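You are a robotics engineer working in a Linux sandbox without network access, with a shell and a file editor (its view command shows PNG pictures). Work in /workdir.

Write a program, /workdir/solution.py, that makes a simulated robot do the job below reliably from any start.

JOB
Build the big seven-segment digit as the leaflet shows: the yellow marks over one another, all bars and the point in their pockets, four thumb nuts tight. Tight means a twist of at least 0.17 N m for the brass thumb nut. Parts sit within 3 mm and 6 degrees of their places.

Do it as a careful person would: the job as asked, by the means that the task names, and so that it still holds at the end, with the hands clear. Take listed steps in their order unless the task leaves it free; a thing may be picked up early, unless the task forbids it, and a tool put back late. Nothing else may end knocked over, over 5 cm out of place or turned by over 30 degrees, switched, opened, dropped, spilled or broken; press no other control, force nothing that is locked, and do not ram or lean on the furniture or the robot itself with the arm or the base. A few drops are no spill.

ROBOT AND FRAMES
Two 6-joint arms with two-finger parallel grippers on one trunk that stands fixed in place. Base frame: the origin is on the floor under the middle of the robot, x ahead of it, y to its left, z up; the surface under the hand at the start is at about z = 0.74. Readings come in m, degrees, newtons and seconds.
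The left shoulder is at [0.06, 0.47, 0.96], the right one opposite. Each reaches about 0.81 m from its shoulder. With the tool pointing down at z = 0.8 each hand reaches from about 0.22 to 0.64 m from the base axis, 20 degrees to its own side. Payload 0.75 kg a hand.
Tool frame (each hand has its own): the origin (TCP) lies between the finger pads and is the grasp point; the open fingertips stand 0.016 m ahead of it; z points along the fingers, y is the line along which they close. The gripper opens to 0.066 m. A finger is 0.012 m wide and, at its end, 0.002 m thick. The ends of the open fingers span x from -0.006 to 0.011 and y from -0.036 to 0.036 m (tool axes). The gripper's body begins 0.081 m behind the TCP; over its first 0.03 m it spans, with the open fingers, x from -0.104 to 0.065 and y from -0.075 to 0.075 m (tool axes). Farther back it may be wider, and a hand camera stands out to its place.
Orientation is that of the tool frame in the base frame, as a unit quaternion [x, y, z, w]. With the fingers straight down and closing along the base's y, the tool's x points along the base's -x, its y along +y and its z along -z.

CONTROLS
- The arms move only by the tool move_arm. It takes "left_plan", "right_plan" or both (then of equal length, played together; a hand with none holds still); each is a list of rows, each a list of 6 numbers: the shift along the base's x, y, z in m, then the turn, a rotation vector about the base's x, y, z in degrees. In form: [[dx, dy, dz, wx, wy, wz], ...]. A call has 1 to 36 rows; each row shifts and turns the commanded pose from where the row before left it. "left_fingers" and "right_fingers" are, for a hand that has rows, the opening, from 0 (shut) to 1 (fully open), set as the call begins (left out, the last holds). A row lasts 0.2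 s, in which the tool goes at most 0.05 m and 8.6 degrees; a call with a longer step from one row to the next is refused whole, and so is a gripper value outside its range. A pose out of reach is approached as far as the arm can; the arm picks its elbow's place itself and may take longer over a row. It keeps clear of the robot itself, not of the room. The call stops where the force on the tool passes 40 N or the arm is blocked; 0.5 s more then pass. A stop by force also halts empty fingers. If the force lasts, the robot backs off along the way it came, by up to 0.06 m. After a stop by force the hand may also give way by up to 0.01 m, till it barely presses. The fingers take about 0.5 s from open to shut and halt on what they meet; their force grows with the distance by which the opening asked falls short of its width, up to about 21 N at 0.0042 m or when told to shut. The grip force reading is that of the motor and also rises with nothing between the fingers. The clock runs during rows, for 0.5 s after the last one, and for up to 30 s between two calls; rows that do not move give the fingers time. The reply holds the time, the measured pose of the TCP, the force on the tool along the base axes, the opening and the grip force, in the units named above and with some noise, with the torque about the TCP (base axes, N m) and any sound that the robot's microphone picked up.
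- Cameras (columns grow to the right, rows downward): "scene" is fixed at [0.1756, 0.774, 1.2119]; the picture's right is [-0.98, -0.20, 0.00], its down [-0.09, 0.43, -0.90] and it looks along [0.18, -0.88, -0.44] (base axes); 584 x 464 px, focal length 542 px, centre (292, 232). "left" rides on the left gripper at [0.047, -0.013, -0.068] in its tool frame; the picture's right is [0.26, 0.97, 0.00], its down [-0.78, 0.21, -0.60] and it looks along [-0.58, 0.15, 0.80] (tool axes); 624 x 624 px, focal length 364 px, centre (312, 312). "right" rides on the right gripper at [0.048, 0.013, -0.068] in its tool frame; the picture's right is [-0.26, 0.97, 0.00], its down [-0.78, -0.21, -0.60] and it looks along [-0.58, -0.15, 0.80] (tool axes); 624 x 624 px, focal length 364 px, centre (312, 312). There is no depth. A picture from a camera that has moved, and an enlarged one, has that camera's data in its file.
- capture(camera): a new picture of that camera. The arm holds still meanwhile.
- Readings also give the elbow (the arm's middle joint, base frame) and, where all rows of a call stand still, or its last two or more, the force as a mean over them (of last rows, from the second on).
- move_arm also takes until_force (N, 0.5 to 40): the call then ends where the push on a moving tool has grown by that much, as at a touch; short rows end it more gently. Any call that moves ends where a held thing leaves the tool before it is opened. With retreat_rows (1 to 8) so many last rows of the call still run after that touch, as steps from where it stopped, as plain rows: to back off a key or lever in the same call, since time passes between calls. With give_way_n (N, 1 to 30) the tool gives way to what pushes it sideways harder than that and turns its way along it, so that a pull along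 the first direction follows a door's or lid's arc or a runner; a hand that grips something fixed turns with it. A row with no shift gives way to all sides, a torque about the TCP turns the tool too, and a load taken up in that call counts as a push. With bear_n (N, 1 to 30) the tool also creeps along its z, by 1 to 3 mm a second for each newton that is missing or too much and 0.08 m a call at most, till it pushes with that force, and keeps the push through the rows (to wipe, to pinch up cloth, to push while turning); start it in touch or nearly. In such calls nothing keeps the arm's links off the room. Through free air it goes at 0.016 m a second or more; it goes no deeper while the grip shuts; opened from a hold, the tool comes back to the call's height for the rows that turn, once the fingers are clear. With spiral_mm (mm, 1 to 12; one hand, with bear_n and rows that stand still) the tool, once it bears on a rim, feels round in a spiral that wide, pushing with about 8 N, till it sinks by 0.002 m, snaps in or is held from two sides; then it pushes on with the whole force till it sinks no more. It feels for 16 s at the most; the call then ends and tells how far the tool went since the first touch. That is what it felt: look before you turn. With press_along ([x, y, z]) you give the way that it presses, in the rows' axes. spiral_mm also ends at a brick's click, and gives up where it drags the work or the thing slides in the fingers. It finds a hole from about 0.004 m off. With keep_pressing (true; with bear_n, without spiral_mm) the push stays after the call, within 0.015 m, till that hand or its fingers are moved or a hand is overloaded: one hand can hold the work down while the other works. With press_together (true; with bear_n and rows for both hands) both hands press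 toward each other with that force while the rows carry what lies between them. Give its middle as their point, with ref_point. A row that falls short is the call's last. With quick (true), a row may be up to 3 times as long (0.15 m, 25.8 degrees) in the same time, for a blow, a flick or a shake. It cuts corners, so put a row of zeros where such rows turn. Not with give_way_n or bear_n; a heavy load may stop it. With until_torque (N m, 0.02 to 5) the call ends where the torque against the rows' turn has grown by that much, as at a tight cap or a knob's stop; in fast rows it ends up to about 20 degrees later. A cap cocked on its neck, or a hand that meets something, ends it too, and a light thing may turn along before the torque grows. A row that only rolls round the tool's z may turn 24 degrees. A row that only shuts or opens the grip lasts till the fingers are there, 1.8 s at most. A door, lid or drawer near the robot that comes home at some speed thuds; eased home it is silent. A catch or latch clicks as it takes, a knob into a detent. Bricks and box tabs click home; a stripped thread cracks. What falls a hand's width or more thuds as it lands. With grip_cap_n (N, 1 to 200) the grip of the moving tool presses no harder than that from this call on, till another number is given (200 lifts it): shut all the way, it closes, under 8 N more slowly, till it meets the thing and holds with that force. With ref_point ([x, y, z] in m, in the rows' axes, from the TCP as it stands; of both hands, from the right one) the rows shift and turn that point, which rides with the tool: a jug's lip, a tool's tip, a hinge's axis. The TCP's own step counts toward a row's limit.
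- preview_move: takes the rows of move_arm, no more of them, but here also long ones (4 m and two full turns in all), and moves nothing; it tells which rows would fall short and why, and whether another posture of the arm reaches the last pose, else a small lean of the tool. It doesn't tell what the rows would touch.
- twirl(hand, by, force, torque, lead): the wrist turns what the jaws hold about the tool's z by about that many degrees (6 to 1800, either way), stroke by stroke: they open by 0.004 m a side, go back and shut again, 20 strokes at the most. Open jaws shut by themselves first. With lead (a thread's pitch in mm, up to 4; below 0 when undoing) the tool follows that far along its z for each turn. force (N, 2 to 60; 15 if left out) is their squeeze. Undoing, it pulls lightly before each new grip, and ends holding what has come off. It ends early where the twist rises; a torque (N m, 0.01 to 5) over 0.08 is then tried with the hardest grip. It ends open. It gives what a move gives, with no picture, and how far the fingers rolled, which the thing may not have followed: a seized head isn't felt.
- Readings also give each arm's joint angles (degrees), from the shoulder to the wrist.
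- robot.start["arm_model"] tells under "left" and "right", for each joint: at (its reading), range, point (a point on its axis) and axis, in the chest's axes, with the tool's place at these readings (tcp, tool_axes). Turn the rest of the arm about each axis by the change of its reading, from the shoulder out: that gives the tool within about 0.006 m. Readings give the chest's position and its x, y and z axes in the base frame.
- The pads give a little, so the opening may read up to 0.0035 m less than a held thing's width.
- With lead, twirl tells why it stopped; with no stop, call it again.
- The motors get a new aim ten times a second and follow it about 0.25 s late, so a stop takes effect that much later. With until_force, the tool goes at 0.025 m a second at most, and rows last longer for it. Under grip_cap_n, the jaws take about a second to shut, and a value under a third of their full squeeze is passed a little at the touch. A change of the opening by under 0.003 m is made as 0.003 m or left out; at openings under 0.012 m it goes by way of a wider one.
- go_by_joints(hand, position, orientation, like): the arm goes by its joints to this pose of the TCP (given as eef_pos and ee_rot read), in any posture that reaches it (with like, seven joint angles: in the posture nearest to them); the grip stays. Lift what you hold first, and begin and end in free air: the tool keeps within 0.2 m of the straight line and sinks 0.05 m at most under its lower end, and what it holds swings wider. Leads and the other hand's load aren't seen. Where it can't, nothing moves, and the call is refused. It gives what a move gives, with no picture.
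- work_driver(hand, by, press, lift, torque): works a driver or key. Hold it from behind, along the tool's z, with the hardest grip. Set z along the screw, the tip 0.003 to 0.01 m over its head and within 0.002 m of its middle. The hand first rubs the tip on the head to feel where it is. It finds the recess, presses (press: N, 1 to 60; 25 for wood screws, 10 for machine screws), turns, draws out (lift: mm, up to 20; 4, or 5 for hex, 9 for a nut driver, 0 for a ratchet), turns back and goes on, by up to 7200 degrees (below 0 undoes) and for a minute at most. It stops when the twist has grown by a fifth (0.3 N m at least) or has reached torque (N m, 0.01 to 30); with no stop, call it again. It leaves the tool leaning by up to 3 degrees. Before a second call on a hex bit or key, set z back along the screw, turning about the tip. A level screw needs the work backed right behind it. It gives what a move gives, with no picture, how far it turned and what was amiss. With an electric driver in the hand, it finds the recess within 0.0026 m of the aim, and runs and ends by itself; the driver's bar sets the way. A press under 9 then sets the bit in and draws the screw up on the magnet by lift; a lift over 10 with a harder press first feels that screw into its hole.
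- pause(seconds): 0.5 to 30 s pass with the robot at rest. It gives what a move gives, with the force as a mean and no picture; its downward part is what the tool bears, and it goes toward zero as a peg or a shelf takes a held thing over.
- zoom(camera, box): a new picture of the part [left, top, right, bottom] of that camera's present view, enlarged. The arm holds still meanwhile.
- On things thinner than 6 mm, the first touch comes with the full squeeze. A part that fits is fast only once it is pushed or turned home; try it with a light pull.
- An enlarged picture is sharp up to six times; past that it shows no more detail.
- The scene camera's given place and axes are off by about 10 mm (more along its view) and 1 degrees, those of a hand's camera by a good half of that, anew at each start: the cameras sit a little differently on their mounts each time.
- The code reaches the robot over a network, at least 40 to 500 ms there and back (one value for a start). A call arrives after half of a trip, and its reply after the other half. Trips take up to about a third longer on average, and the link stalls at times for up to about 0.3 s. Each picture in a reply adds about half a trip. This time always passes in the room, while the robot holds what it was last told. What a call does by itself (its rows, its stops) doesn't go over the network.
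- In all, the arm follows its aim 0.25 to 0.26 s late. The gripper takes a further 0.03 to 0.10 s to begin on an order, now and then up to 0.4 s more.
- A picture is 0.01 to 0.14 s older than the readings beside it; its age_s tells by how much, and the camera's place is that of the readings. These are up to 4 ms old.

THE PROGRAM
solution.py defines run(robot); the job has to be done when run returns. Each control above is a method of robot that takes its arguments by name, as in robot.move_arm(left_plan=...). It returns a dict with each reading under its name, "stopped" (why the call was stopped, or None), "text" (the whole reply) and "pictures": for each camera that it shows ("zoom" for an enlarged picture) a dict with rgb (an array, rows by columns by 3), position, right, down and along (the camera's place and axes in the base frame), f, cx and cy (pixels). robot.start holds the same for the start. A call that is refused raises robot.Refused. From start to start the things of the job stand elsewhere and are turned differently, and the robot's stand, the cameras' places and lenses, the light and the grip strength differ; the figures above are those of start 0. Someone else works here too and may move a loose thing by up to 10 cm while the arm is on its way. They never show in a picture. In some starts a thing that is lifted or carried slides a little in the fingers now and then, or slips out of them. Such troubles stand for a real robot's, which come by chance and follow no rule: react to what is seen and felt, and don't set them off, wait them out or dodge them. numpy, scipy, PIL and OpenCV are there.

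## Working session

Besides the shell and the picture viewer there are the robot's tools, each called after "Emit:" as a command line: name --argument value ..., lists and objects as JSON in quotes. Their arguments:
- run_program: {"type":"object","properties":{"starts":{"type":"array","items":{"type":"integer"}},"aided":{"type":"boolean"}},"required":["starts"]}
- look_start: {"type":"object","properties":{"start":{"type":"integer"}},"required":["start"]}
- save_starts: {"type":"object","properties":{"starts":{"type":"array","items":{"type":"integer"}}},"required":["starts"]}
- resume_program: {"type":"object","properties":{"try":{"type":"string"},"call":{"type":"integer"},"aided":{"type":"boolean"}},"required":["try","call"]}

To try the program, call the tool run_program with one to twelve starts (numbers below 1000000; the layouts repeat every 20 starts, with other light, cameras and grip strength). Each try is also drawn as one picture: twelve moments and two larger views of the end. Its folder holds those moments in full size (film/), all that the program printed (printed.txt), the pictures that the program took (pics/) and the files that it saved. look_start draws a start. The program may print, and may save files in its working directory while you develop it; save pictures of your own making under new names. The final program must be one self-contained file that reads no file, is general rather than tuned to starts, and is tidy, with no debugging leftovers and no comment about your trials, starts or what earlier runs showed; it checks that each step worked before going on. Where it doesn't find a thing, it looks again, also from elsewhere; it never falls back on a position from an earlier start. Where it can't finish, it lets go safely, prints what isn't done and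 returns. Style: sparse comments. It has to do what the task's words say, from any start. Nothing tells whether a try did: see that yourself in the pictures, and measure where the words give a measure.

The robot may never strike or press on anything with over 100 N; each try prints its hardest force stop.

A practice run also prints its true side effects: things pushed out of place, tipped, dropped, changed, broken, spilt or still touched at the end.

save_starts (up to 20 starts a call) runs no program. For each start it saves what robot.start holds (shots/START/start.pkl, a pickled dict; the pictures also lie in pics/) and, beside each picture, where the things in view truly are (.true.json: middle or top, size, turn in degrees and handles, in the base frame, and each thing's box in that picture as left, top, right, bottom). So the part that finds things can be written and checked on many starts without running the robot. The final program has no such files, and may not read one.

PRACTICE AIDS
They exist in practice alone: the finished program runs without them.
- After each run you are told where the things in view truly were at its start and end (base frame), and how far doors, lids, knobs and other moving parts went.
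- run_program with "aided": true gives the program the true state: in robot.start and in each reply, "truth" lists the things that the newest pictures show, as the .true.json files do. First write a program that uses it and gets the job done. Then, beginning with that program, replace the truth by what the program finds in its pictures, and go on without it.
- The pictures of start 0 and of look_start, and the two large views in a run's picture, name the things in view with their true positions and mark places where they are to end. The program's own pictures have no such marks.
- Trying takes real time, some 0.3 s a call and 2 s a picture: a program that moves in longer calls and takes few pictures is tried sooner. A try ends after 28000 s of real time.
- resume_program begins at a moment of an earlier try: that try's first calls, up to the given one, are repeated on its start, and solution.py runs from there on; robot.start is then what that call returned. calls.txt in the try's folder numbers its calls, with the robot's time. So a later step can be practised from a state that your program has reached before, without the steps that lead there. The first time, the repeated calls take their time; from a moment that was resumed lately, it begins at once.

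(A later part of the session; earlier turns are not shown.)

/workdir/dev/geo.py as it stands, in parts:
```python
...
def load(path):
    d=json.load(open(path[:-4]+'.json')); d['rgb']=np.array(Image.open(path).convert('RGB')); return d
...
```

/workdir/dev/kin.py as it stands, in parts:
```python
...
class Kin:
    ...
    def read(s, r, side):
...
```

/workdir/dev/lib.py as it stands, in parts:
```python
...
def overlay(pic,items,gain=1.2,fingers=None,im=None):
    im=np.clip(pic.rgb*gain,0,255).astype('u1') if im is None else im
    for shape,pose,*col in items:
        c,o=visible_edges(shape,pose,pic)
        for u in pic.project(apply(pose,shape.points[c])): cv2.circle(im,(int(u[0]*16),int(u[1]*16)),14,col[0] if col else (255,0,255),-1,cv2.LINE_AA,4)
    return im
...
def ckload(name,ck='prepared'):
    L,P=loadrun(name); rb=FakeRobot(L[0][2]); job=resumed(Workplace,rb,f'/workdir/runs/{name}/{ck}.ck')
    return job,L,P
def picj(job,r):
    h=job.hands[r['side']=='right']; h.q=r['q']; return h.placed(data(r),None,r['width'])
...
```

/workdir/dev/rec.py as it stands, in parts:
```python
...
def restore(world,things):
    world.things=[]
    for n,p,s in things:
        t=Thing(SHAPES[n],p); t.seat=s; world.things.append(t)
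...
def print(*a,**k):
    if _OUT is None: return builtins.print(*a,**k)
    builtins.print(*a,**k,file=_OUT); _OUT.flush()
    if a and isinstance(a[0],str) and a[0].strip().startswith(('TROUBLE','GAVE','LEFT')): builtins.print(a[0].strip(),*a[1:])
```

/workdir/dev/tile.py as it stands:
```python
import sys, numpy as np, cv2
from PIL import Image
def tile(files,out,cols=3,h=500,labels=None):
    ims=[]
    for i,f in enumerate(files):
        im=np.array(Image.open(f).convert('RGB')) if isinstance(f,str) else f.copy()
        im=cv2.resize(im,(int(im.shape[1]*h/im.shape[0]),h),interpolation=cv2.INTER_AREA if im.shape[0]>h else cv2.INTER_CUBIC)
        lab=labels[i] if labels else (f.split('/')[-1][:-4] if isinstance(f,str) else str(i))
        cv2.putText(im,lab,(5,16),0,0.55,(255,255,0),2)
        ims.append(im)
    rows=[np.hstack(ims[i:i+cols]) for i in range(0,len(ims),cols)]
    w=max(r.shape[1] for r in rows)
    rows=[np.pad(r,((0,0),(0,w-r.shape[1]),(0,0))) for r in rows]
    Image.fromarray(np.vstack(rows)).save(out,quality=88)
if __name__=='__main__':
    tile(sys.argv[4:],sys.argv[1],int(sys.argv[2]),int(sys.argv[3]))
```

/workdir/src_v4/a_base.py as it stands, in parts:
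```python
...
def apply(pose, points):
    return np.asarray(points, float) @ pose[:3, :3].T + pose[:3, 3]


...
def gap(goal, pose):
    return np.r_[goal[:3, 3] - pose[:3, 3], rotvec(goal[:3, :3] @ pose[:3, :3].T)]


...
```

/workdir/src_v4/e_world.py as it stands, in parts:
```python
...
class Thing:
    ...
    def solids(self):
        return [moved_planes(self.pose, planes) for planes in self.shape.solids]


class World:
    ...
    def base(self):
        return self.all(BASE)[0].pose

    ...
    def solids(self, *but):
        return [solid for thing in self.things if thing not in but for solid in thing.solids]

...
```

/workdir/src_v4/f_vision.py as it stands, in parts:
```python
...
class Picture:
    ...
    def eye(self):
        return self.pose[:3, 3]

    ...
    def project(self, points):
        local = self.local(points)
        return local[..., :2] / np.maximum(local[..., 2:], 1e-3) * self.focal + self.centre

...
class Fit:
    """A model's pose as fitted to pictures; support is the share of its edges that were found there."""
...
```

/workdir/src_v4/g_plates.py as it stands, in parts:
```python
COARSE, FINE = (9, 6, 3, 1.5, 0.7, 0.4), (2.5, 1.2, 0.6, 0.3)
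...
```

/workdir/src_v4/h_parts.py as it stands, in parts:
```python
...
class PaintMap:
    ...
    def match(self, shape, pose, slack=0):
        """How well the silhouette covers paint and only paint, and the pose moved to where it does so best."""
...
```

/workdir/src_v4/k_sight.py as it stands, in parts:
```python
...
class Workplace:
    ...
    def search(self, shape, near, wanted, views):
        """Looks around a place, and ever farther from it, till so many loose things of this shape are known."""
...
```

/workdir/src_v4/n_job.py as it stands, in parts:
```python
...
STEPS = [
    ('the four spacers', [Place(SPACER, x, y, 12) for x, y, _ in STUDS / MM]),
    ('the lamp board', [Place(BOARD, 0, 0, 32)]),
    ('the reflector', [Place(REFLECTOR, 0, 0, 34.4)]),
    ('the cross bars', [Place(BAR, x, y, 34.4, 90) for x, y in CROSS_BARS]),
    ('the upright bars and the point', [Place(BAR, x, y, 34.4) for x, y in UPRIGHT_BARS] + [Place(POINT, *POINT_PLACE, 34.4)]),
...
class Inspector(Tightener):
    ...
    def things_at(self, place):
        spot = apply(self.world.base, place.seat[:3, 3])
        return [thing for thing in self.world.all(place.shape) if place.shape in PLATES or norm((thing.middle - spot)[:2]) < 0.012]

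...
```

```bash
cd /workdir; cd runs; python3 - <<'E'
import re,glob
for d in sorted(glob.glob('037_*')):
    t=open(d+'/out.txt').read()
    for b in t.split('\nstrokes ')[1:]:
        head=b.split('\n')[0].split()
        z0=re.search(r'nut s(\S+) .*? z(\S+)',b)
        rows=[]
        for line in b.split('\n'):
            m=re.match(r'\s+(\d+) ',line)
            if m and int(m.group(1))>=2060:
                z=re.search(r'\] z(\d+\.\d)',line.split(' tw ')[0]); tw=re.search(r'tw (\S+) as (\S+) w(\S+)',line)
                rows.append(f"{m.group(1)}{'@'+z.group(1) if z else ''}:"+(f"{tw.group(1)[1:] if tw.group(1)[0]=='0' else tw.group(1)}/{tw.group(2)}"+('w'+tw.group(3) if float(tw.group(3))<20.5 else '') if tw else 'X'))
        print(d[-3:],head[0][0],head[1],'z0',z0 and z0.group(2),' '.join(rows))
E
cd ../dev; python3 t_tr2.py 037 | cut -c1-150
```

```text
503 l -45.0 z0 60.0 2085:.07/1.7 2115:.11/0.4 2145:.21/0.6 2175@54.3:-0.08/0.8 2205:-0.01/1.5 2235:.03/1.5 2265:.08/2.5 2295@54.4:.07/0.9 2325:.19/0.6 2355:.11/0.2 2385:.03/2.6 2415@54.2:.03/2.1 2445:.08/2.4 2475:.06/3.5 2505@55.0:X
503 l -45.0 z0 54.0 2505:.06/0.3 2535:.05/1.2 2565:.02/0.4 2595:.02/1.0 2625@54.2:.04/1.5 2655:.09/2.5 2685:.07/3.6
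503 r -37.5 z0 60.8 2070:.07/0.4 2100:.08/0.8 2130@55.2:.28/1.0 2160@54.6:.27/0.6 2190@54.7:.26/1.5
503 l 0.0 z0 61.4 2085@55.8:.10/1.2 2145:.09/0.3 2205@55.2:.47/0.1 2265@55.4:.42/0.6 2295@55.5:.47/0.1
503 r 0.0 z0 61.7 2085@55.6:.09/2.0 2145:.39/1.5 2205@55.3:.44/1.6 2235@55.2:.49/0.6
504 l -37.5 z0 60.3 2070:.04/0.3 2100@54.9:.10/0.7 2130:.06/0.3 2160:.07/0.2 2190:.10/0.4 2220@54.4:.06/1.0 2250:.01/0.4 2280:.06/0.4 2310:.13/0.8 2340@54.2:.32/0.8 2370@53.9:.25/1.1 2400@53.9:.23/0.8
504 r -30.0 z0 60.2 2070:.04/0.8 2100:.05/0.6 2130@54.1:-0.00/0.1 2160:.11/0.4 2190:.05/0.3 2220:.04/0.4 2250@54.0:.12/0.4 2280:.13/0.5 2310:.05/1.2 2340:.04/0.3 2370@53.9:.08/0.5 2400:-0.00/1.7 2430:-0.01/0.9 2460:.03/0.9 2490@54.0:-0.03/0.5
504 l 0.0 z0 61.1 2085@55.0:.09/0.3 2145:.30/0.6 2205@55.1:.36/0.8 2235@55.0:.23/1.1
504 r 0.0 z0 61.3 2085@55.3:.10/0.4 2145:.23/0.6 2205@54.8:.30/0.3 2235@54.7:.29/0.2
506 l -45.0 z0 60.5 2085@54.3:.22/0.6 2115@54.5:.19/1.4 2145@54.4:.21/0.4 2175@54.5:.31/1.1
506 r -30.0 z0 60.8 2070:.09/0.8 2100:.00/0.4 2130@55.1:.05/0.1 2160:.06/0.2 2190:.04/0.1 2220:.07/0.1 2250@54.9:.07/0.3 2280:.06/0.4 2310:.03/0.4 2340:.12/0.2 2370@54.7:.23/1.5 2400@54.5:.17/0.1 2430:.27/1.2 2460@54.6:.29/2.1 2490@54.3:.25/0.7
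506 l 0.0 z0 61.6 2085@55.4:.08/0.6 2145:.37/2.1 2205@55.3:.32/1.8 2235@55.1:.31/2.2
506 r 0.0 z0 62.3 2085@56.1:.11/1.0 2145:.19/3.4 2205@55.7:.13/8.8w17.1
506 r 0.0 z0 56.4 2265:.12/9.7w17.1
506 r 0.0 z0 56.5 2325:.10/9.2w17.5
506 r 0.0 z0 56.5 2385:.08/8.1w17.5
506 r 0.0 z0 56.8 2445:.07/8.9w17.5
506 r 0.0 z0 56.8 2505:.06/8.5w17.5
506 r 0.0 z0 56.8 2565:.07/8.6w17.8
506 r 0.0 z0 56.5 2625:.11/8.5w17.8
506 r 0.0 z0 56.6 2685:.07/8.1w17.8
506 r 0.0 z0 56.6 2745:.08/8.9w17.8
506 r 7.5 z0 56.3 
507 l -37.5 z0 61.1 2070:-0.02/0.9 2100:.04/0.7 2130@55.0:.08/0.6 2160:.27/0.5 2190@54.7:.25/1.4 2220@54.7:.22/0.9
507 r -15.0 z0 61.5 2085:.20/1.9 2145@54.9:.03/6.0w17.8
507 r -15.0 z0 55.0 2205:-0.09/2.6w17.8
507 r -22.5 z0 55.2 2265:-0.00/7.7w17.8
507 r -15.0 z0 55.1 2325:-0.06/3.7w17.8
507 r 0.0 z0 60.9 2085@55.0:.06/0.8 2145:.35/2.6 2205@54.8:.31/0.5 2235@54.7:.37/0.9
507 r -22.5 z0 55.2 2385:.41/0.7 2445@54.8:.39/0.7 2475@54.6:.40/0.2
507 r 0.0 z0 61.6 2085@55.3:.09/0.0 2145:.43/0.9 2205@55.1:.34/1.2 2235@55.0:.39/0.4
509 l -37.5 z0 59.9 2070:.09/0.5 2100:.06/0.2 2130@54.4:.03/0.8 2160:.09/0.1 2190:.12/0.3 2220:.22/0.7 2250@54.1:.26/1.5 2280@54.1:.29/1.3
509 r -15.0 z0 61.2 2085:.14/1.6 2145@55.4:.28/5.4 2205@55.4:.34/3.8 2235@55.2:.35/4.4
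509 l 0.0 z0 61.8 2085@56.0:.06/0.8 2145:.36/1.2 2205@56.0:.38/2.1 2235@55.7:.37/1.2
509 r 0.0 z0 61.4 2085@55.7:.14/1.4 2145:.42/1.3 2205@55.4:.45/0.1 2235@55.4:.35/1.7
511 l -22.5 z0 61.2 2085:.10/0.3 2145@55.2:.36/5.8w20.3 2205@55.1:.38/5.3 2235@55.2:.26/5.5w20.0
511 r -37.5 z0 60.6 2070:.10/0.2 2100:.07/1.5 2130@54.8:.01/0.4 2160:.09/0.9 2190:.13/2.2 2220:.22/2.0 2250@54.6:.22/0.6 2280@54.6:.30/0.9
511 l 0.0 z0 60.8 2085@55.0:.10/0.0 2145:.34/0.8 2205@54.7:.37/0.2 2235@55.1:.31/1.0
511 r 0.0 z0 60.9 2085@54.8:.12/0.5 2145:.40/1.3 2205@54.6:.40/1.6 2235@54.6:.37/0.8
512 r -37.5 z0 60.9 2070:.06/0.5 2100@55.5:.05/0.6 2130:.08/0.3 2160:.08/0.9 2190:.04/1.0 2220@55.3:.09/0.0 2250:.03/0.1 2280:.15/0.2 2310:.28/1.0 2340@54.8:.23/2.2 2370@54.7:.23/0.6
512 r -30.0 z0 60.8 2085:.01/1.3 2115:.10/0.6 2145@54.9:.20/1.3 2175@54.7:.09/0.9 2205:-0.04/1.7 2235:-0.05/0.6 2265:.04/1.2 2295@55.2:.09/1.4 2325:.04/0.8 2355:.16/3.7 2385@54.8:.04/0.6 2415:.07/4.4 2445@54.8:.16/3.8 2475@54.7:.12/4.2
512 r 0.0 z0 61.0 2085@55.1:.07/0.3 2145:.12/0.6 2205@55.0:.28/2.8 2265@54.9:.20/2.7 2295@54.8:.31/3.2
512 r 0.0 z0 61.8 2085@55.6:.10/0.2 2145:.22/0.5 2205@54.9:-0.03/0.2 2235:.13/5.1 2295@55.2:.16/5.4 2325@55.2:.13/4.5
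513 l 0.0 z0 61.1 2085@55.3:.10/0.7 2145:.17/2.0 2205@54.9:.13/4.7 2265@54.9:.15/3.4 2295:.19/7.8w16.8
513 l 0.0 z0 55.1 2355:.18/7.6w16.8
513 l -15.0 z0 55.2 2415:.09/3.6 2475@54.9:.30/2.5 2505@54.9:.26/3.4
513 r -22.5 z0 60.9 2085:.24/0.2 2145@55.2:.38/1.3 2175@55.2:.43/0.6
513 l 0.0 z0 61.8 2085@56.2:.07/1.0 2145:.39/0.5 2205@56.0:.38/0.9 2235@55.9:.45/0.8
513 r 0.0 z0 62.5 2085@55.6:.05/0.1 2145:.12/1.1 2205@55.7:.39/1.3 2265@55.7:.42/1.2 2295@55.7:.46/0.1
514 l -37.5 z0 60.6 2070:-0.02/0.4 2100@54.7:.09/1.9 2130:.05/0.6 2160:.04/0.9 2190:.24/0.9 2220@54.3:.11/0.4 2250:.05/1.1 2280:-0.04/0.7 2310:.01/1.2 2340@54.5:-0.08/0.9 2370:-0.03/0.2 2400:-0.02/0.3 2430:-0.01/0.8 2460@54.3:-0.02/0.5 2490:.01/1.4 2520:.01/0.8 2550:.01/0.8
514 r -30.0 z0 60.8 2070:.04/0.8 2100:.20/0.2 2130@54.6:.32/0.8 2160@54.4:.37/0.8 2190@54.4:.41/1.7
514 l 0.0 z0 61.8 2085@55.6:.07/0.3 2145:.30/1.0 2205@55.6:.34/0.8 2235@55.7:.36/6.1
514 r 0.0 z0 60.9 2085@54.9:.11/0.3 2145:.33/2.5 2205@54.6:.38/1.1 2235@54.6:.38/1.4
516 l -30.0 z0 60.5 2070:.06/0.6 2100:.08/0.2 2130@54.6:.05/0.1 2160:.11/0.2 2190:.26/0.4 2220@54.5:-0.05/0.8 2250:.14/0.9 2280:.19/0.3 2310:.19/3.2 2340@54.5:.20/4.3 2370@54.5:.19/3.8 2400@54.3:.17/0.6 2430@54.3:.24/0.5 2460@54.5:.20/0.4
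516 r -15.0 z0 60.3 2085:.35/3.2 2145@54.4:.47/0.5 2175@54.1:.41/1.2
516 l 0.0 z0 61.2 2085@55.2:.10/0.7 2145:.19/3.1 2205@54.9:.13/9.0w17.0
516 l 0.0 z0 55.8 2265:.16/8.1w17.0
516 l 0.0 z0 55.2 2325:.16/6.6 2385@55.2:.33/3.0 2415@55.0:.17/3.2 2445@55.1:.44/2.9 2475@55.2:.41/1.8
516 r 0.0 z0 62.1 2085@56.0:.06/0.4 2145:.45/2.0 2205@55.3:.45/1.1 2235@55.7:.45/2.7
517 l -45.0 z0 61.0 2085:.10/0.3 2115:.00/0.8 2145:.03/0.8 2175@54.8:.13/0.8 2205:.09/0.7 2235:.14/1.3 2265:.10/0.5 2295@54.7:.14/0.5 2325:.19/0.9 2355:.13/0.8 2385:.05/0.5 2415@54.8:.11/0.6 2445:.13/0.3 2475:.16/1.6 2505:.10/1.1 2535@54.7:.13/0.8
517 r -30.0 z0 60.1 2070:.08/0.3 2100:.05/0.4 2130@54.1:.15/0.6 2160:.11/0.5 2190:.27/0.8 2220@54.2:.19/1.6 2250:.18/1.9 2280:.28/0.5 2310@53.9:.25/0.5 2340@54.0:.27/0.3
517 l 0.0 z0 61.4 2085@55.3:.05/1.0 2145:.38/0.7 2205@55.1:.38/0.1 2235@55.3:.30/0.5
517 r 0.0 z0 61.1 2085@55.3:.12/0.3 2145:.45/1.0 2205@55.1:.44/1.8 2235@55.1:.43/1.5
518 l -22.5 z0 60.9 2085:.13/0.8 2145@54.7:.17/3.6 2205@54.8:.19/4.5 2235@55.0:.17/4.2
518 r -37.5 z0 60.3 2070:.07/0.4 2100:.11/0.5 2130@54.5:-0.00/1.2 2160:.02/1.0 2190:.08/0.9 2220:.01/1.0 2250@54.1:.05/1.6 2280:.09/1.3 2310:.20/1.9 2340@54.0:.16/1.4 2370:.19/0.4 2400:.20/1.0 2430:.20/0.9 2460@54.1:.29/1.4 2490@54.1:.24/1.1
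518 l 0.0 z0 60.6 2085@54.9:.10/0.9 2145:.33/1.6 2205@54.6:.36/0.6 2235@54.6:.32/0.1
518 r 0.0 z0 61.2 2085@55.0:.06/1.0 2145:.36/1.4 2205@54.7:.37/0.6 2235@54.9:.38/1.3
503 (False, True) 0.0 z0 0.817 [165, -79, 38, 76, 77, 76, 77] 0.47/0.1 0.42/0.6 0.47/0.1
503 (False, False) 0.0 z0 0.818 [176, 117, 57, -5, 162, -86, 20] 0.39/1.5 0.44/1.6 0.49/0.6
504 (False, True) 0.0 z0 0.817 [104, 43, -23, 129, -111, 7, 10] 0.30/0.6 0.36/0.8 0.23/1.1
504 (False, False) 0.0 z0 0.817 [100, 39, -28, 125, -117, 5, 7] 0.23/0.6 0.30/0.3 0.29/0.2
506 (True, False) -30.0 z0 0.817 [6, 15, 16, 17, 16, 17, 16] 0.27/1.2 0.29/2.1 0.25/0.7
506 (False, False) 0.0 z0 0.818 [10, 11, 12, 13, 14, 15, 14] 0.11/1.0 0.19/3.4 0.13/8.8
507 (True, False) -15.0 z0 0.818 [19, 18, 19, 20, 21, 20, 21] 0.07/2.6 0.20/1.9 0.03/6.0
507 (False, False) 0.0 z0 0.817 [114, 54, -13, 154, -85, 16, 17] 0.43/0.9 0.34/1.2 0.39/0.4
509 (True, True) -37.5 z0 0.818 [153, -88, 19, 20, 21, 22, 21] 0.22/0.7 0.26/1.5 0.29/1.3
509 (False, False) 0.0 z0 0.817 [123, 63, -8, 158, -89, 18, 19] 0.42/1.3 0.45/0.1 0.35/1.7
511 (True, True) -22.5 z0 0.817 [14, 13, 14, 13, 14, 13, 14] 0.36/5.8 0.38/5.3 0.26/5.5
511 (False, True) 0.0 z0 0.817 [114, 55, -17, 150, -90, 12, 13] 0.34/0.8 0.37/0.2 0.31/1.0
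511 (False, False) 0.0 z0 0.817 [177, 121, 59, -4, 163, -76, 17] 0.40/1.3 0.40/1.6 0.37/0.8
512 (True, False) -30.0 z0 0.817 [-9, 2, 14, 18, 19, 21, 20] 0.07/4.4 0.16/3.8 0.12/4.2
512 (False, True) 0.0 z0 0.817 [48, -2, 153, -96, 8, 16, 17] 0.28/2.8 0.20/2.7 0.31/3.2
512 (False, False) 0.0 z0 0.817 [150, 101, 41, 140, -113, 6, 19] 0.13/5.1 0.16/5.4 0.13/4.5
513 (False, True) 0.0 z0 0.817 [-13, 153, -94, 16, 17, 16, 17] 0.39/0.5 0.38/0.9 0.45/0.8
513 (False, False) 0.0 z0 0.817 [54, 0, 159, -78, 43, 76, 77] 0.39/1.3 0.42/1.2 0.46/0.1
514 (True, True) -37.5 z0 0.818 [4, 11, 13, 15, 14, 15, 14] 0.01/1.4 0.01/0.8 0.01/0.8
514 (False, False) 0.0 z0 0.817 [178, 123, 62, -2, 165, -82, 17] 0.33/2.5 0.38/1.1 0.38/1.4
516 (True, True) -30.0 z0 0.817 [26, 25, 26, 25, 26, 25, 24] 0.17/0.6 0.24/0.5 0.20/0.4
516 (True, False) -15.0 z0 0.817 [19, 21, 22, 21, 22, 21, 20] 0.35/3.2 0.47/0.5 0.41/1.2
517 (True, True) -30.0 z0 0.811 [0, -1, 0, -1, 0, -1] 0.28/0.5 0.25/0.5 0.27/0.3
517 (True, False) -30.0 z0 0.817 [43, -122, 88, -149, -27, 21, 22] 0.28/0.5 0.25/0.5 0.27/0.3
517 (False, True) 0.0 z0 0.817 [55, -6, 156, -83, 14, 15, 14] 0.38/0.7 0.38/0.1 0.30/0.5
517 (False, False) 0.0 z0 0.817 [119, 45, -12, 150, -88, 21, 22] 0.45/1.0 0.44/1.8 0.43/1.5
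518 (True, True) -22.5 z0 0.817 [-131, -7, 18, 19, 18, 19, 18] 0.17/3.6 0.19/4.5 0.17/4.2
518 (False, False) 0.0 z0 0.818 [121, 61, -9, 159, -90, 15, 16] 0.36/1.4 0.37/0.6 0.38/1.3
```

```bash
cd /workdir; cat dev/x16.py; cat runs/031_start11/printed.txt | cut -c1-200 | head -60; ls runs/037_start504; head -c 1200 runs/037_start504/calls.txt
```

```text
def E6(e): return (e*np.repeat([1e3,57.3],3)).round(1)
def nuttruth(h):
    h.snap()
    return [(x['centre'],x['yaw'],x['tilt']) for x in LOG[-1][2]['truth'] if 'nut' in x['name'] and x['centre'][2]>.78]
def main(robot):
    job=resumed(Carrier,robot,CK); W=job.world; h=job.hands[0]
    h.fingers(.04); h.held=None
    def path(z,a,b,lead=0):
        ys=np.linspace(a,b,1+int(abs(b-a)/7)+1)
        return h.solve(np.array([W.base@frame(STUDS[2]+EZ*(z+.0095+lead*(y-a)/360),pointing(y))@frame(-EZ*.0135) for y in ys]))
    y0=yaw_of(h.pose@frame(rotation=DOWN))-np.degrees(h.q[5])*0
    q6=np.degrees(h.q[5]); print(y0,q6)
    hi=y0+(120-q6); lo=hi-240; z=.0612
    print(np.degrees(path(z,hi,lo)[[0,-1]]))
    h.through(list(path(z,y0,hi)))
    print(nuttruth(h))
    for k in range(12):
        h.fingers(0)
        out=[]
        for a in np.arange(hi,lo+1,-240 if k<9 else -8):
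            b=a-(240 if k<9 else 8)
            h.through(list(path(z,a,b,.001))[1:]); z=max(z-.001*(a-b)/360,.0545)
            out.append(f'{h.torque[2]:.2f}/{np.degrees(h.q-h.command)[5]:.1f}/{h.width*1e3:.1f}')
            if 'sound' in LOG[-1][2]['text']: print(LOG[-1][2]['text'][-200:])
        if k>7: print(k,*out,h.stopped,nuttruth(h))
        h.fingers(.04)
        h.through(list(path(z,lo,hi))[1:])
-30.71469136531819 22.81544089626734
[[  55.97   35.19   82.72   -1.65   59.87  120.09]
 [  55.97   35.19   82.72   -1.65   59.87 -119.91]]
[([0.343, 0.068, 0.817], -10.0, 0)]
8 0.02/0.5/23.4 None [([0.343, 0.069, 0.811], 15.0, 0)]
9 0.07/0.5/23.6 0.14/0.6/23.6 0.19/0.6/23.6 0.25/0.6/23.6 0.34/1.1/23.6 0.28/0.4/23.8 0.10/0.3/23.4 0.11/0.4/22.3 0.26/0.6/22.1 0.46/1.0/22.3 0.41/1.0/22.8 0.14/0.5/22.7 0.13/0.8/21.5 0.32/0.9/20.6 0.
10 0.03/-0.4/0.0 0.07/0.6/0.0 0.04/-0.1/0.0 0.00/-0.0/0.0 0.03/0.0/0.0 0.03/0.1/0.0 0.08/0.4/0.0 0.03/0.0/0.0 0.08/0.3/0.0 0.04/0.2/0.0 0.00/0.1/0.0 0.04/0.3/0.0 -0.01/0.2/0.0 0.10/0.5/0.0 0.04/0.1/0.
11 0.02/-0.1/0.0 0.07/-0.2/0.0 0.05/0.4/0.0 0.04/0.3/0.0 0.03/0.5/0.0 0.03/0.0/0.0 0.03/0.0/0.0 0.07/0.5/0.0 0.01/0.6/0.0 0.07/0.3/0.0 0.06/0.4/0.0 0.04/0.4/0.0 0.05/0.4/0.0 0.00/0.2/0.0 0.08/0.7/0.0 
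calls.txt
film
film.png
log.pkl
out.txt
pics
printed.txt
solution.py
step0.ck
step1.ck
step2.ck
step3.ck
step4.ck
step5.ck
1 0.8 s go_by_joints
2 1.6 s go_by_joints
3 9.6 s move_arm
4 11.6 s move_arm
5 19.4 s move_arm
6 21.2 s move_arm
7 21.3 s capture
8 29.1 s move_arm
9 29.2 s capture
10 33.6 s move_arm
11 33.7 s capture
12 41.9 s move_arm
13 43.1 s move_arm
14 43.1 s capture
15 50.4 s move_arm
16 50.5 s capture
17 58.5 s move_arm
18 59.3 s move_arm
19 59.4 s capture
20 67.4 s move_arm
21 68.4 s move_arm
22 68.5 s capture
23 75.2 s move_arm
24 75.2 s capture
25 82.7 s move_arm
26 82.8 s capture
27 87.2 s move_arm
28 87.3 s capture
29 92.4 s move_arm
30 92.5 s capture
31 101.4 s move_arm
32 109.2 s move_arm
33 111.6 s move_arm
34 111.7 s capture
35 116.3 s move_arm
36 116.4 s capture
37 124.2 s move_arm
38 124.3 s capture
39 131.5 s move_arm
40 131.6 s capture
41 136.9 s move_arm
42 137.0 s capture
43 145.0 s move_arm
44 145.1 s capture
45 152.8 s move_arm
46 152.9 s capture
47 159.3 s move_arm
48 159.3 s capture
49 167.1 s move_arm
50 167.2 s capture
51 171.5 s move_arm
52 171.6 s capture
53 176.6 s move_arm
54 176.6 s capture
55 185.4 s move_arm
56 193.2 s move_arm
57 194.4 s move_arm
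58 194.5 s zoom
59 200.7 s move_arm
60 200.8 s zoom
61 201.8 s move_arm
62 203.1 s move_arm
63 204.3 s move_arm
64 2
```

```bash
cd /workdir/dev; cat > t_tw.py <<'E'
import pickle,glob,re,sys,numpy as np
# per run: twist reading on free swings back, free turning, and the peak; grip force
for d in sorted(glob.glob('../runs/03[37]_*')):
    try: L=pickle.load(open(d+'/log.pkl','rb')); t=open(d+'/out.txt').read()
    except: continue
    S=[(int(re.search(r'c(\d+)',b).group(1)),b.split()[0],float(b.split()[1])) for b in t.split('\nstrokes ')[1:]]
    for c,side,p in S:
        if p!=0: continue
        back=[];fwd=[];sq=[]
        for n,k,r in L[c:c+90]:
            if n!='move_arm' or side+'_plan' not in k: continue
            P=np.array(k[side+'_plan']); wz=P[:,5].sum(); w=r[side+'_gripper_width']
            if np.abs(P[:,:3].sum(0)).max()>.02: 
                if fwd: break
                continue
            if wz>25 and w>.035: back.append(r[side+'_torque'][2])
            if wz<-25 and w<.026: fwd.append(r[side+'_torque'][2]); sq.append(r[side+'_grasp_force'])
        if len(fwd)>6: print(d[-3:],side[0],'back %.3f'%np.mean(back),'free %.3f'%np.mean(fwd[:7]),'peak %.2f'%max(fwd),'squeeze %.1f'%np.median(sq))
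E
python3 t_tw.py
```

```text
301 l back -0.064 free 0.074 peak 0.48 squeeze 33.0
301 l back -0.071 free 0.077 peak 0.15 squeeze 33.0
301 l back -0.066 free 0.074 peak 0.11 squeeze 33.0
302 r back -0.065 free 0.077 peak 0.47 squeeze 33.0
302 r back -0.067 free 0.077 peak 0.42 squeeze 32.8
302 r back -0.047 free 0.097 peak 0.18 squeeze 32.8
304 l back -0.051 free 0.076 peak 0.40 squeeze 27.0
304 r back -0.047 free 0.064 peak 0.24 squeeze 26.9
305 r back -0.047 free 0.071 peak 0.28 squeeze 21.1
305 r back -0.040 free 0.061 peak 0.29 squeeze 21.0
305 r back -0.049 free 0.113 peak 0.33 squeeze 21.1
307 l back -0.048 free 0.090 peak 0.35 squeeze 33.0
307 r back -0.049 free 0.066 peak 0.38 squeeze 32.9
308 r back -0.044 free 0.083 peak 0.35 squeeze 24.1
308 r back -0.052 free 0.066 peak 0.42 squeeze 24.1
308 r back -0.045 free 0.074 peak 0.39 squeeze 24.1
310 r back -0.054 free 0.077 peak 0.29 squeeze 20.9
310 r back -0.063 free 0.067 peak 0.25 squeeze 21.1
312 r back -0.055 free 0.057 peak 0.49 squeeze 33.1
312 r back -0.052 free 0.089 peak 0.50 squeeze 33.0
315 r back -0.042 free 0.086 peak 0.39 squeeze 30.0
315 r back -0.038 free 0.096 peak 0.32 squeeze 30.1
317 l back -0.038 free 0.064 peak 0.47 squeeze 28.9
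317 r back -0.049 free 0.074 peak 0.40 squeeze 28.8
319 r back -0.052 free 0.073 peak 0.34 squeeze 27.9
319 r back -0.072 free 0.097 peak 0.39 squeeze 28.0
503 l back -0.057 free 0.090 peak 0.47 squeeze 32.9
503 r back -0.050 free 0.077 peak 0.49 squeeze 33.1
504 l back -0.063 free 0.070 peak 0.36 squeeze 22.1
504 r back -0.047 free 0.076 peak 0.30 squeeze 22.0
506 l back -0.055 free 0.074 peak 0.09 squeeze 22.9
506 r back -0.051 free 0.083 peak 0.19 squeeze 22.8
507 r back -0.046 free 0.074 peak 0.37 squeeze 26.1
507 r back -0.041 free 0.066 peak 0.43 squeeze 26.1
509 l back -0.052 free 0.073 peak 0.38 squeeze 25.9
509 r back -0.051 free 0.067 peak 0.45 squeeze 26.1
511 l back -0.036 free 0.071 peak 0.37 squeeze 23.9
511 r back -0.050 free 0.081 peak 0.40 squeeze 23.9
512 r back -0.039 free 0.076 peak 0.31 squeeze 30.0
512 r back -0.065 free 0.074 peak 0.22 squeeze 30.0
513 l back -0.053 free 0.074 peak 0.18 squeeze 27.1
513 l back -0.051 free 0.086 peak 0.45 squeeze 27.1
513 r back -0.062 free 0.070 peak 0.46 squeeze 27.2
514 l back -0.043 free 0.077 peak 0.34 squeeze 26.1
514 r back -0.045 free 0.084 peak 0.38 squeeze 25.9
516 l back -0.049 free 0.073 peak 0.18 squeeze 33.1
516 r back -0.041 free 0.056 peak 0.45 squeeze 32.8
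517 l back -0.051 free 0.060 peak 0.38 squeeze 27.1
517 r back -0.057 free 0.089 peak 0.45 squeeze 27.1
518 l back -0.062 free 0.069 peak 0.36 squeeze 25.1
518 r back -0.047 free 0.077 peak 0.38 squeeze 25.2
```

```bash
cd /workdir/runs; grep -n "review" 037_start516/out.txt; awk '/^review/{p=1} p' 037_start516/out.txt | cut -c1-600 | head -40
```

```text
166:review c1292
201:review c1985
205:review c2055
review c1292
base s0.77 n159 [0.2 -0.7 -0.0 -0.0 -0.1 -0.0] sits s0.85 n80 [-0.6 -0.2 3.5 -0.3 -1.0 -0.2] base s0.80 n162 [0.0 -0.3 -0.0 -0.0 -0.0 -0.0] sits s0.85 n50 [-0.0 -1.3 4.3 -3.5 -0.5 -0.1] base s0.87 n85 [0.1 -0.1 0.2 0.1 0.1 0.0] sits s0.89 n75 [0.6 0.2 0.5 0.2 -2.2 0.2] sits s0.74 n52 [0.5 0.2 5.8 -0.0 -1.7 -0.1] base s0.77 n152 [-0.4 0.1 -0.1 0.1 -0.0 -0.0] sits s0.60 n42 [0.1 0.0 3.8 -0.3 1.1 -0.3] base s0.90 n148 [0.2 0.0 -0.0 0.1 0.1 -0.0] sits s0.88 n74 [-0.1 0.6 2.1 -0.6 -1.2 -0.5] sits s0.79 n74 [1.2 0.1 4.5 -1.0 -0.2 0.0] base s0.84 n117 [-0.0 0.3 0.1 -0.1 -0.1 0.0] sits s0.76 n44 [0.1 
bar [-56.0, 0.0] c1361 right final 1.0 tilt 0 7,8 pick s0.69 [2.8 0.3 -0.5 -0.1 0.7 -0.1] err [-0.7 -1.1 -0.3 0.1 0.2 0.5] w12.7/32
  grip s0.77 n38 [0.4 -0.0 5.1 -0.2 -0.9 -0.8] base s0.88 n123 [0.5 1.2 -0.0 0.1 0.2 0.0] [13.6 -2.1,-4.3][13.5 -3.2,-4.5][13.3 -3.3,-4.4][13.4 -3.0,-3.0][13.5 -3.5,-3.7][13.1 -2.8,-4.0][13.1 -5.3,-3.4][13.1 -3.6,-4.6]
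  again  grip s0.70 n41 [3.2 0.2 -3.4 1.5 2.6 1.4] base s0.88 n114 [-0.5 0.1 -0.3 -0.0 -0.1 -0.1] [17.2 -4.0,-3.3][16.8 -2.8,-4.3][16.9 -4.3,-2.4][17.1 -2.9,-3.8][17.0 -4.2,-5.4][16.9 -2.9,-4.2][16.8 -0.8,-5.9][16.9 -3.0,-3.9]
  again  grip s0.65 n38 [0.3 -0.3 0.2 0.3 1.0 -0.4] base s0.87 n113 [0.1 0.2 0.4 0.0 0.0 0.0] [16.3 -1.5,-3.5][16.3 -3.2,-3.1][16.0 -3.0,-4.5][16.1 -3.5,-3.9][16.0 -3.2,-2.9][15.7 -3.4,-5.2][16.0 -3.0,-3.8][15.9 -3.0,-2.9]
  again
TROUBLE the bar does not go down c1475 
  grip s0.81 n40 [-2.7 -0.5 3.6 -0.0 -0.3 -1.1] in [-0.1 -0.2 -1.2 0.1 -0.2 -0.2]  grip s0.96 n45 [-0.1 -0.3 0.3 0.2 0.9 -0.1] off [-0.4 -0.1 -0.8 0.9 -0.4 -0.4] base s0.72 n195 [0.1 0.1 -0.4 -0.0 0.0 -0.0] 
bar [-56.0, 0.0] c1495 right final 1.7 tilt 0 7,8 pick s0.96 [0.0 0.9 -0.2 1.1 0.4 0.1] err [-0.2 -0.5 -0.3 0.3 -0.2 0.2] w13.0/33
  grip s0.81 n38 [0.0 -0.4 -1.5 0.7 0.5 -0.4] base s0.87 n106 [-0.2 1.0 0.4 0.1 0.1 0.0] [13.5 -2.7,-2.7][13.2 -1.6,-2.8][13.3 -1.8,-2.9][13.3 -1.8,-2.2][13.1 -2.8,-2.6][13.1 -1.1,-3.5][13.5 -3.5,-2.6][13.2 -1.7,-3.3]
  again  grip s0.76 n36 [0.2 -0.4 0.2 1.0 0.9 -0.3] base s0.90 n110 [-0.0 0.0 -0.0 0.0 -0.1 -0.0] [13.1 -2.8,-3.5][13.1 -0.3,-2.8][13.2 -3.0,-2.7][13.1 -2.3,-3.9][13.0 -2.0,-3.7][13.1 -2.2,-2.9][13.0 -1.1,-3.6][13.1 -2.9,-4.3]
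  again  grip s0.89 n43 [0.8 -0.1 -0.5 0.4 2.5 0.2] base s0.90 n106 [0.3 0.2 -0.0 -0.0 0.0 -0.0] [14.3 -2.7,-2.3][13.6 -2.5,-2.9][13.5 -1.7,-3.0][13.3 -2.4,-2.1][13.5 -1.9,-3.0][13.3 -1.4,-2.6][13.5 -0.9,-2.8][13.6 -2.2,-3.7]
  again
TROUBLE the bar does not go down c1613 
  grip s0.98 n47 [-1.0 0.1 3.6 -0.8 -0.1 -0.2] in [0.6 0.1 -0.9 -0.0 -0.0 0.2]  grip s0.98 n47 [-0.0 0.3 0.0 -0.6 0.0 0.0] off [0.6 0.3 -0.9 0.6 -0.0 0.2] base s0.74 n196 [0.0 0.2 -0.5 -0.0 0.0 -0.0] 
bar [-56.0, 0.0] c1632 right final 1.4 tilt 0 0,0 pick s0.98 [0.3 -0.4 -0.3 -0.2 -0.7 0.1] err [-0.1 -0.1 0.7 0.1 -0.2 -0.3] w13.0/33
  grip s0.85 n53 [0.8 -0.8 -0.2 0.9 0.2 0.1] base s0.87 n114 [-0.4 0.4 0.4 0.2 0.2 0.0] [12.1 -1.9,-3.0][12.2 -3.1,-4.0][12.0 -3.2,-4.5][12.0 -3.4,-4.5][12.0 -2.8,-3.5][12.2 -3.3,-4.9][12.0 -2.9,-4.1][12.0 -2.2,-3.6]
  again  grip s0.81 n48 [-1.0 0.4 0.8 -1.5 -0.6 -1.1] base s0.77 n102 [0.2 0.2 -0.0 -0.0 -0.0 0.0] [11.3 -2.3,-1.5][11.2 -2.0,-3.0][11.1 -2.3,-2.4][11.0 -3.2,-4.9][11.3 -3.4,-5.2][11.1 -3.4,-4.3][11.2 -2.1,-3.6][11.3 -2.1,-2.7]
  again  grip s0.83 n50 [-0.4 0.2 0.1 -0.9 -0.8 -0.1] base s0.81 n104 [0.1 0.1 0.1 0.0 -0.1 0.0] [10.9 -1.8,-1.8][11.1 -2.1,-3.3][10.7 -2.9,-3.4][10.9 -2.6,-2.9][11.1 -3.0,-3.3][10.6 -1.1,-1.7][10.8 -3.1,-3.6][11.0 -3.0,-3.3]
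  again
TROUBLE the bar does not go down c1775 

bar [-56.0, 0.0] c1793 right final 1.3 tilt 0 7,8 pick s0.97 [-0.1 -0.1 -0.1 -0.6 1.0 0.0] err [-0.5 -0.3 -0.5 0.1 0.3 0.5] w12.7/33
  grip s0.83 n43 [-0.2 -0.4 -1.3 0.1 -0.2 -0.4] base s0.78 n106 [0.2 0.2 -0.1 -0.1 -0.0 -0.0] [12.3 -2.4,-4.2][12.5 -2.0,-3.6][12.5 -2.0,-3.4][12.4 -2.2,-3.0][12.5 -3.0,-3.9][12.5 -2.5,-4.5][12.4 -3.6,-3.5][12.5 -3.0,-5.2]
  again  grip s0.85 n44 [0.1 -0.3 -0.5 0.9 -0.4 0.2] base s0.87 n111 [0.0 0.2 -0.0 0.0 0.0 -0.0] [13.1 -3.6,-4.6][13.2 -3.8,-5.8][12.8 -3.6,-4.1][12.9 -3.9,-5.2][12.6 -3.0,-3.9][12.6 -3.1,-4.3][12.8 -3.1,-4.8][12.8 -3.0,-3.1]
  again  grip s0.83 n51 [-0.9 0.2 0.6 -1.1 -0.7 -1.3] base s0.89 n111 [0.2 0.1 0.0 0.0 0.0 -0.0] [11.9 -2.5,-3.9][11.7 -3.8,-4.4][11.8 -3.4,-4.1][11.9 -2.9,-3.1][11.9 -3.2,-3.8][11.8 -2.9,-3.7][11.8 -3.7,-4.5][11.9 -3.8,-4.6]
  again
TROUBLE the bar does not go down c1919 
  grip s0.78 n40 [-1.3 -0.3 2.4 0.7 -0.7 -1.1] in [1.0 0.4 0.3 0.2 -0.3 0.1]  grip s0.95 n50 [-0.9 -0.5 0.9 0.6 -1.7 0.2] off [0.2 0.1 1.4 -0.9 1.1 0.1] base s0.79 n205 [0.1 -0.1 -0.6 0.0 0.1 -0.0] 
bar [-28.0, 28.0] c1938 right final 3.0 tilt 0 8,7 pick s0.92 [0.2 -0.1 0.7 -1.2 -0.6 -0.4] err [0.4 -0.3 -0.1 0.1 0.1 0.3] w12.7/33
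  grip s0.97 n50 [-0.6 0.0 -0.8 -0.9 -0.4 -0.6] base s0.90 n95 [-0.0 0.5 0.7 -0.0 -0.0 -0.0] [-0.3 -0.8,-1.1]|in [0.0 -0.1 -1.2 0.2 0.2 0.4]  grip s0.83 n36 [0.2 0.2 -0.0 -0.3 0.5 -0.2] off [-0.2 0.1 -1.2 0.6 0.7 0.2] sits s0.78 n58 [0.5 -0.7 2.0 -0.3 0.2 0.2] 
bar [-56.0, 0.0] c1978 right final 0.4 tilt 0 0,0 pick s0.79 [-0.7 -0.7 -6.9 -0.9 2.1 0.9] 
TROUBLE the bar has moved c1980 
base s0.83 n198 [-0.0 0.2 -0.2 -0.0 0.0 0.0] base s0.82 n148 [-0.0 0.5 0.3 0.1 0.2 0.0] sits s0.78 n45 [-0.1 -1.2 3.0 -1.0 0.2 0.1] 
review c1985
base s0.78 n155 [-0.0 -0.3 -0.5 -0.1 -0.1 -0.0] sits s0.88 n84 [-0.8 -0.1 4.3 -0.1 -1.5 -0.2] base s0.73 n153 [0.1 -0.2 0.2 -0.1 0.0 0.0] sits s0.87 n61 [0.4 -0.8 3.3 -2.2 -2.1 -0.2] base s0.89 n89 [-0.1 -0.2 0.0 0.3 0.0 0.1] sits s0.90 n78 [0.7 0.3 0.6 -0.2 -2.3 -0.1] sits s0.58 n41 [0.6 0.3 6.4 -0.9 -3.1 0.2] base s0.78 n129 [0.1 0.1 -0.0 -0.1 0.0 -0.0] sits s0.70 n41 [0.1 1.1 4.0 1.5 0.6 -0.4] base s0.77 n133 [0.1 0.2 -0.1 -0.2 -0.1 -0.1] sits s0.71 n51 [0.2 -2.0 4.1 -1.2 -1.0 0.2] sits s0.86 n77 [0.3 -0.2 5.9 1.2 1.2 -0.2] base s0.78 n132 [-0.1 0.3 0.3 0.1 0.0 -0.0] sits s0.81 n47 [-0.1 -1
bar [0.0, 0.0] c2029 right final 0.8 tilt 0 8,7 pick s0.74 [1.9 1.7 -1.1 -0.3 -0.4 -0.2] err [0.7 0.1 1.0 0.6 -0.3 0.1] w13.0/33
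  grip s0.71 n34 [0.9 0.2 3.2 -1.3 1.1 -0.4] base s0.80 n103 [0.1 0.5 -0.4 0.2 0.3 0.1] |in [0.3 -0.9 -1.2 -0.6 0.5 0.0]  grip s0.84 n43 [-0.8 0.4 0.5 -1.6 -2.1 -0.7] off [0.0 -0.3 -0.5 1.5 2.1 -0.5] sits s0.80 n60 [0.5 -0.1 1.8 -1.0 -1.4 0.3] 
review c2055
```

View /workdir/runs/037_start516/film.png

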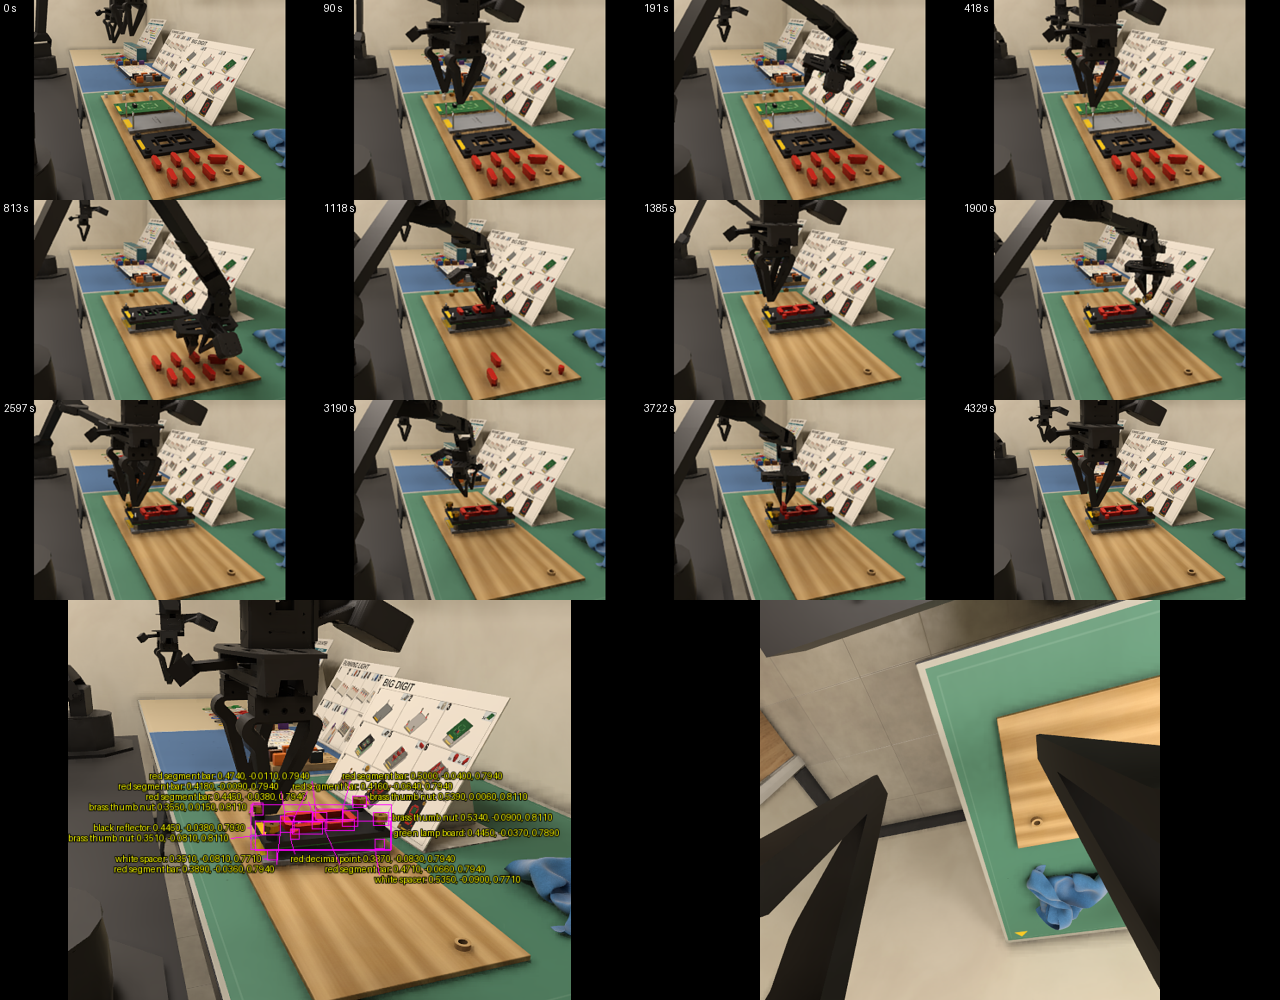

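```bash
cd /workdir/dev; cat > t_rv.py <<'E'
from lib import *
n=sys.argv[1]; job,L,P=ckload(n,'step5'); job.__class__=Builder
ims=[]
print_=builtins.print
for i in map(int,sys.argv[2].split(',')):
    while L[i][0] not in('capture','zoom'): i+=1
    r=L[i][2]; p=picj(job,r); restore(job.world,r['things']); W=job.world
    items=[]; o=[]
    for pl in STEPS[3][1]+STEPS[4][1]:
        f=Fit(pl.shape,[p],W.base@pl.seat,(.8,.8,2.5,2,2,1),FINE,W.solids(*job.things_at(pl)))
        g=Fit(pl.shape,[p],W.base@pl.seat,(.8,.8,.3,.3,.3,1),FINE[1:],W.solids(*job.things_at(pl)))
        items+=[(pl.shape,W.base@pl.seat,(0,255,255))]; o.append('%.2f/%.1f/%.2f'%(f.support,gap(f.pose,W.base@pl.seat)[2]*1e3,g.support))
    print(i,r['side'],round((p.eye[2]-.8)*1e3),*o)
    u=p.project(apply(W.base,(0,0,.05))).astype(int); x0,y0=np.clip(u-170,0,624-340)
    ims+=[np.clip(p.rgb,0,255).astype('u1')[y0:y0+340,x0:x0+340],overlay(p,items,1)[y0:y0+340,x0:x0+340]]
tile(ims,'../view/a.jpg',2,680)
E
python3 t_rv.py 037_start516 1292,1297
```

```text
1294 right 209 0.92/3.4/0.91 0.73/6.2/0.55 0.78/4.3/0.76 0.85/4.4/0.80 0.78/4.2/0.64 0.77/4.7/0.76 0.83/6.4/0.60 0.85/5.1/0.84
1298 right 121 0.88/0.6/0.88 0.87/1.0/0.76 0.00/0.0/0.00 0.92/1.3/0.88 0.67/2.7/0.67 0.87/1.8/0.80 0.72/0.8/0.72 0.00/0.0/0.00
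```

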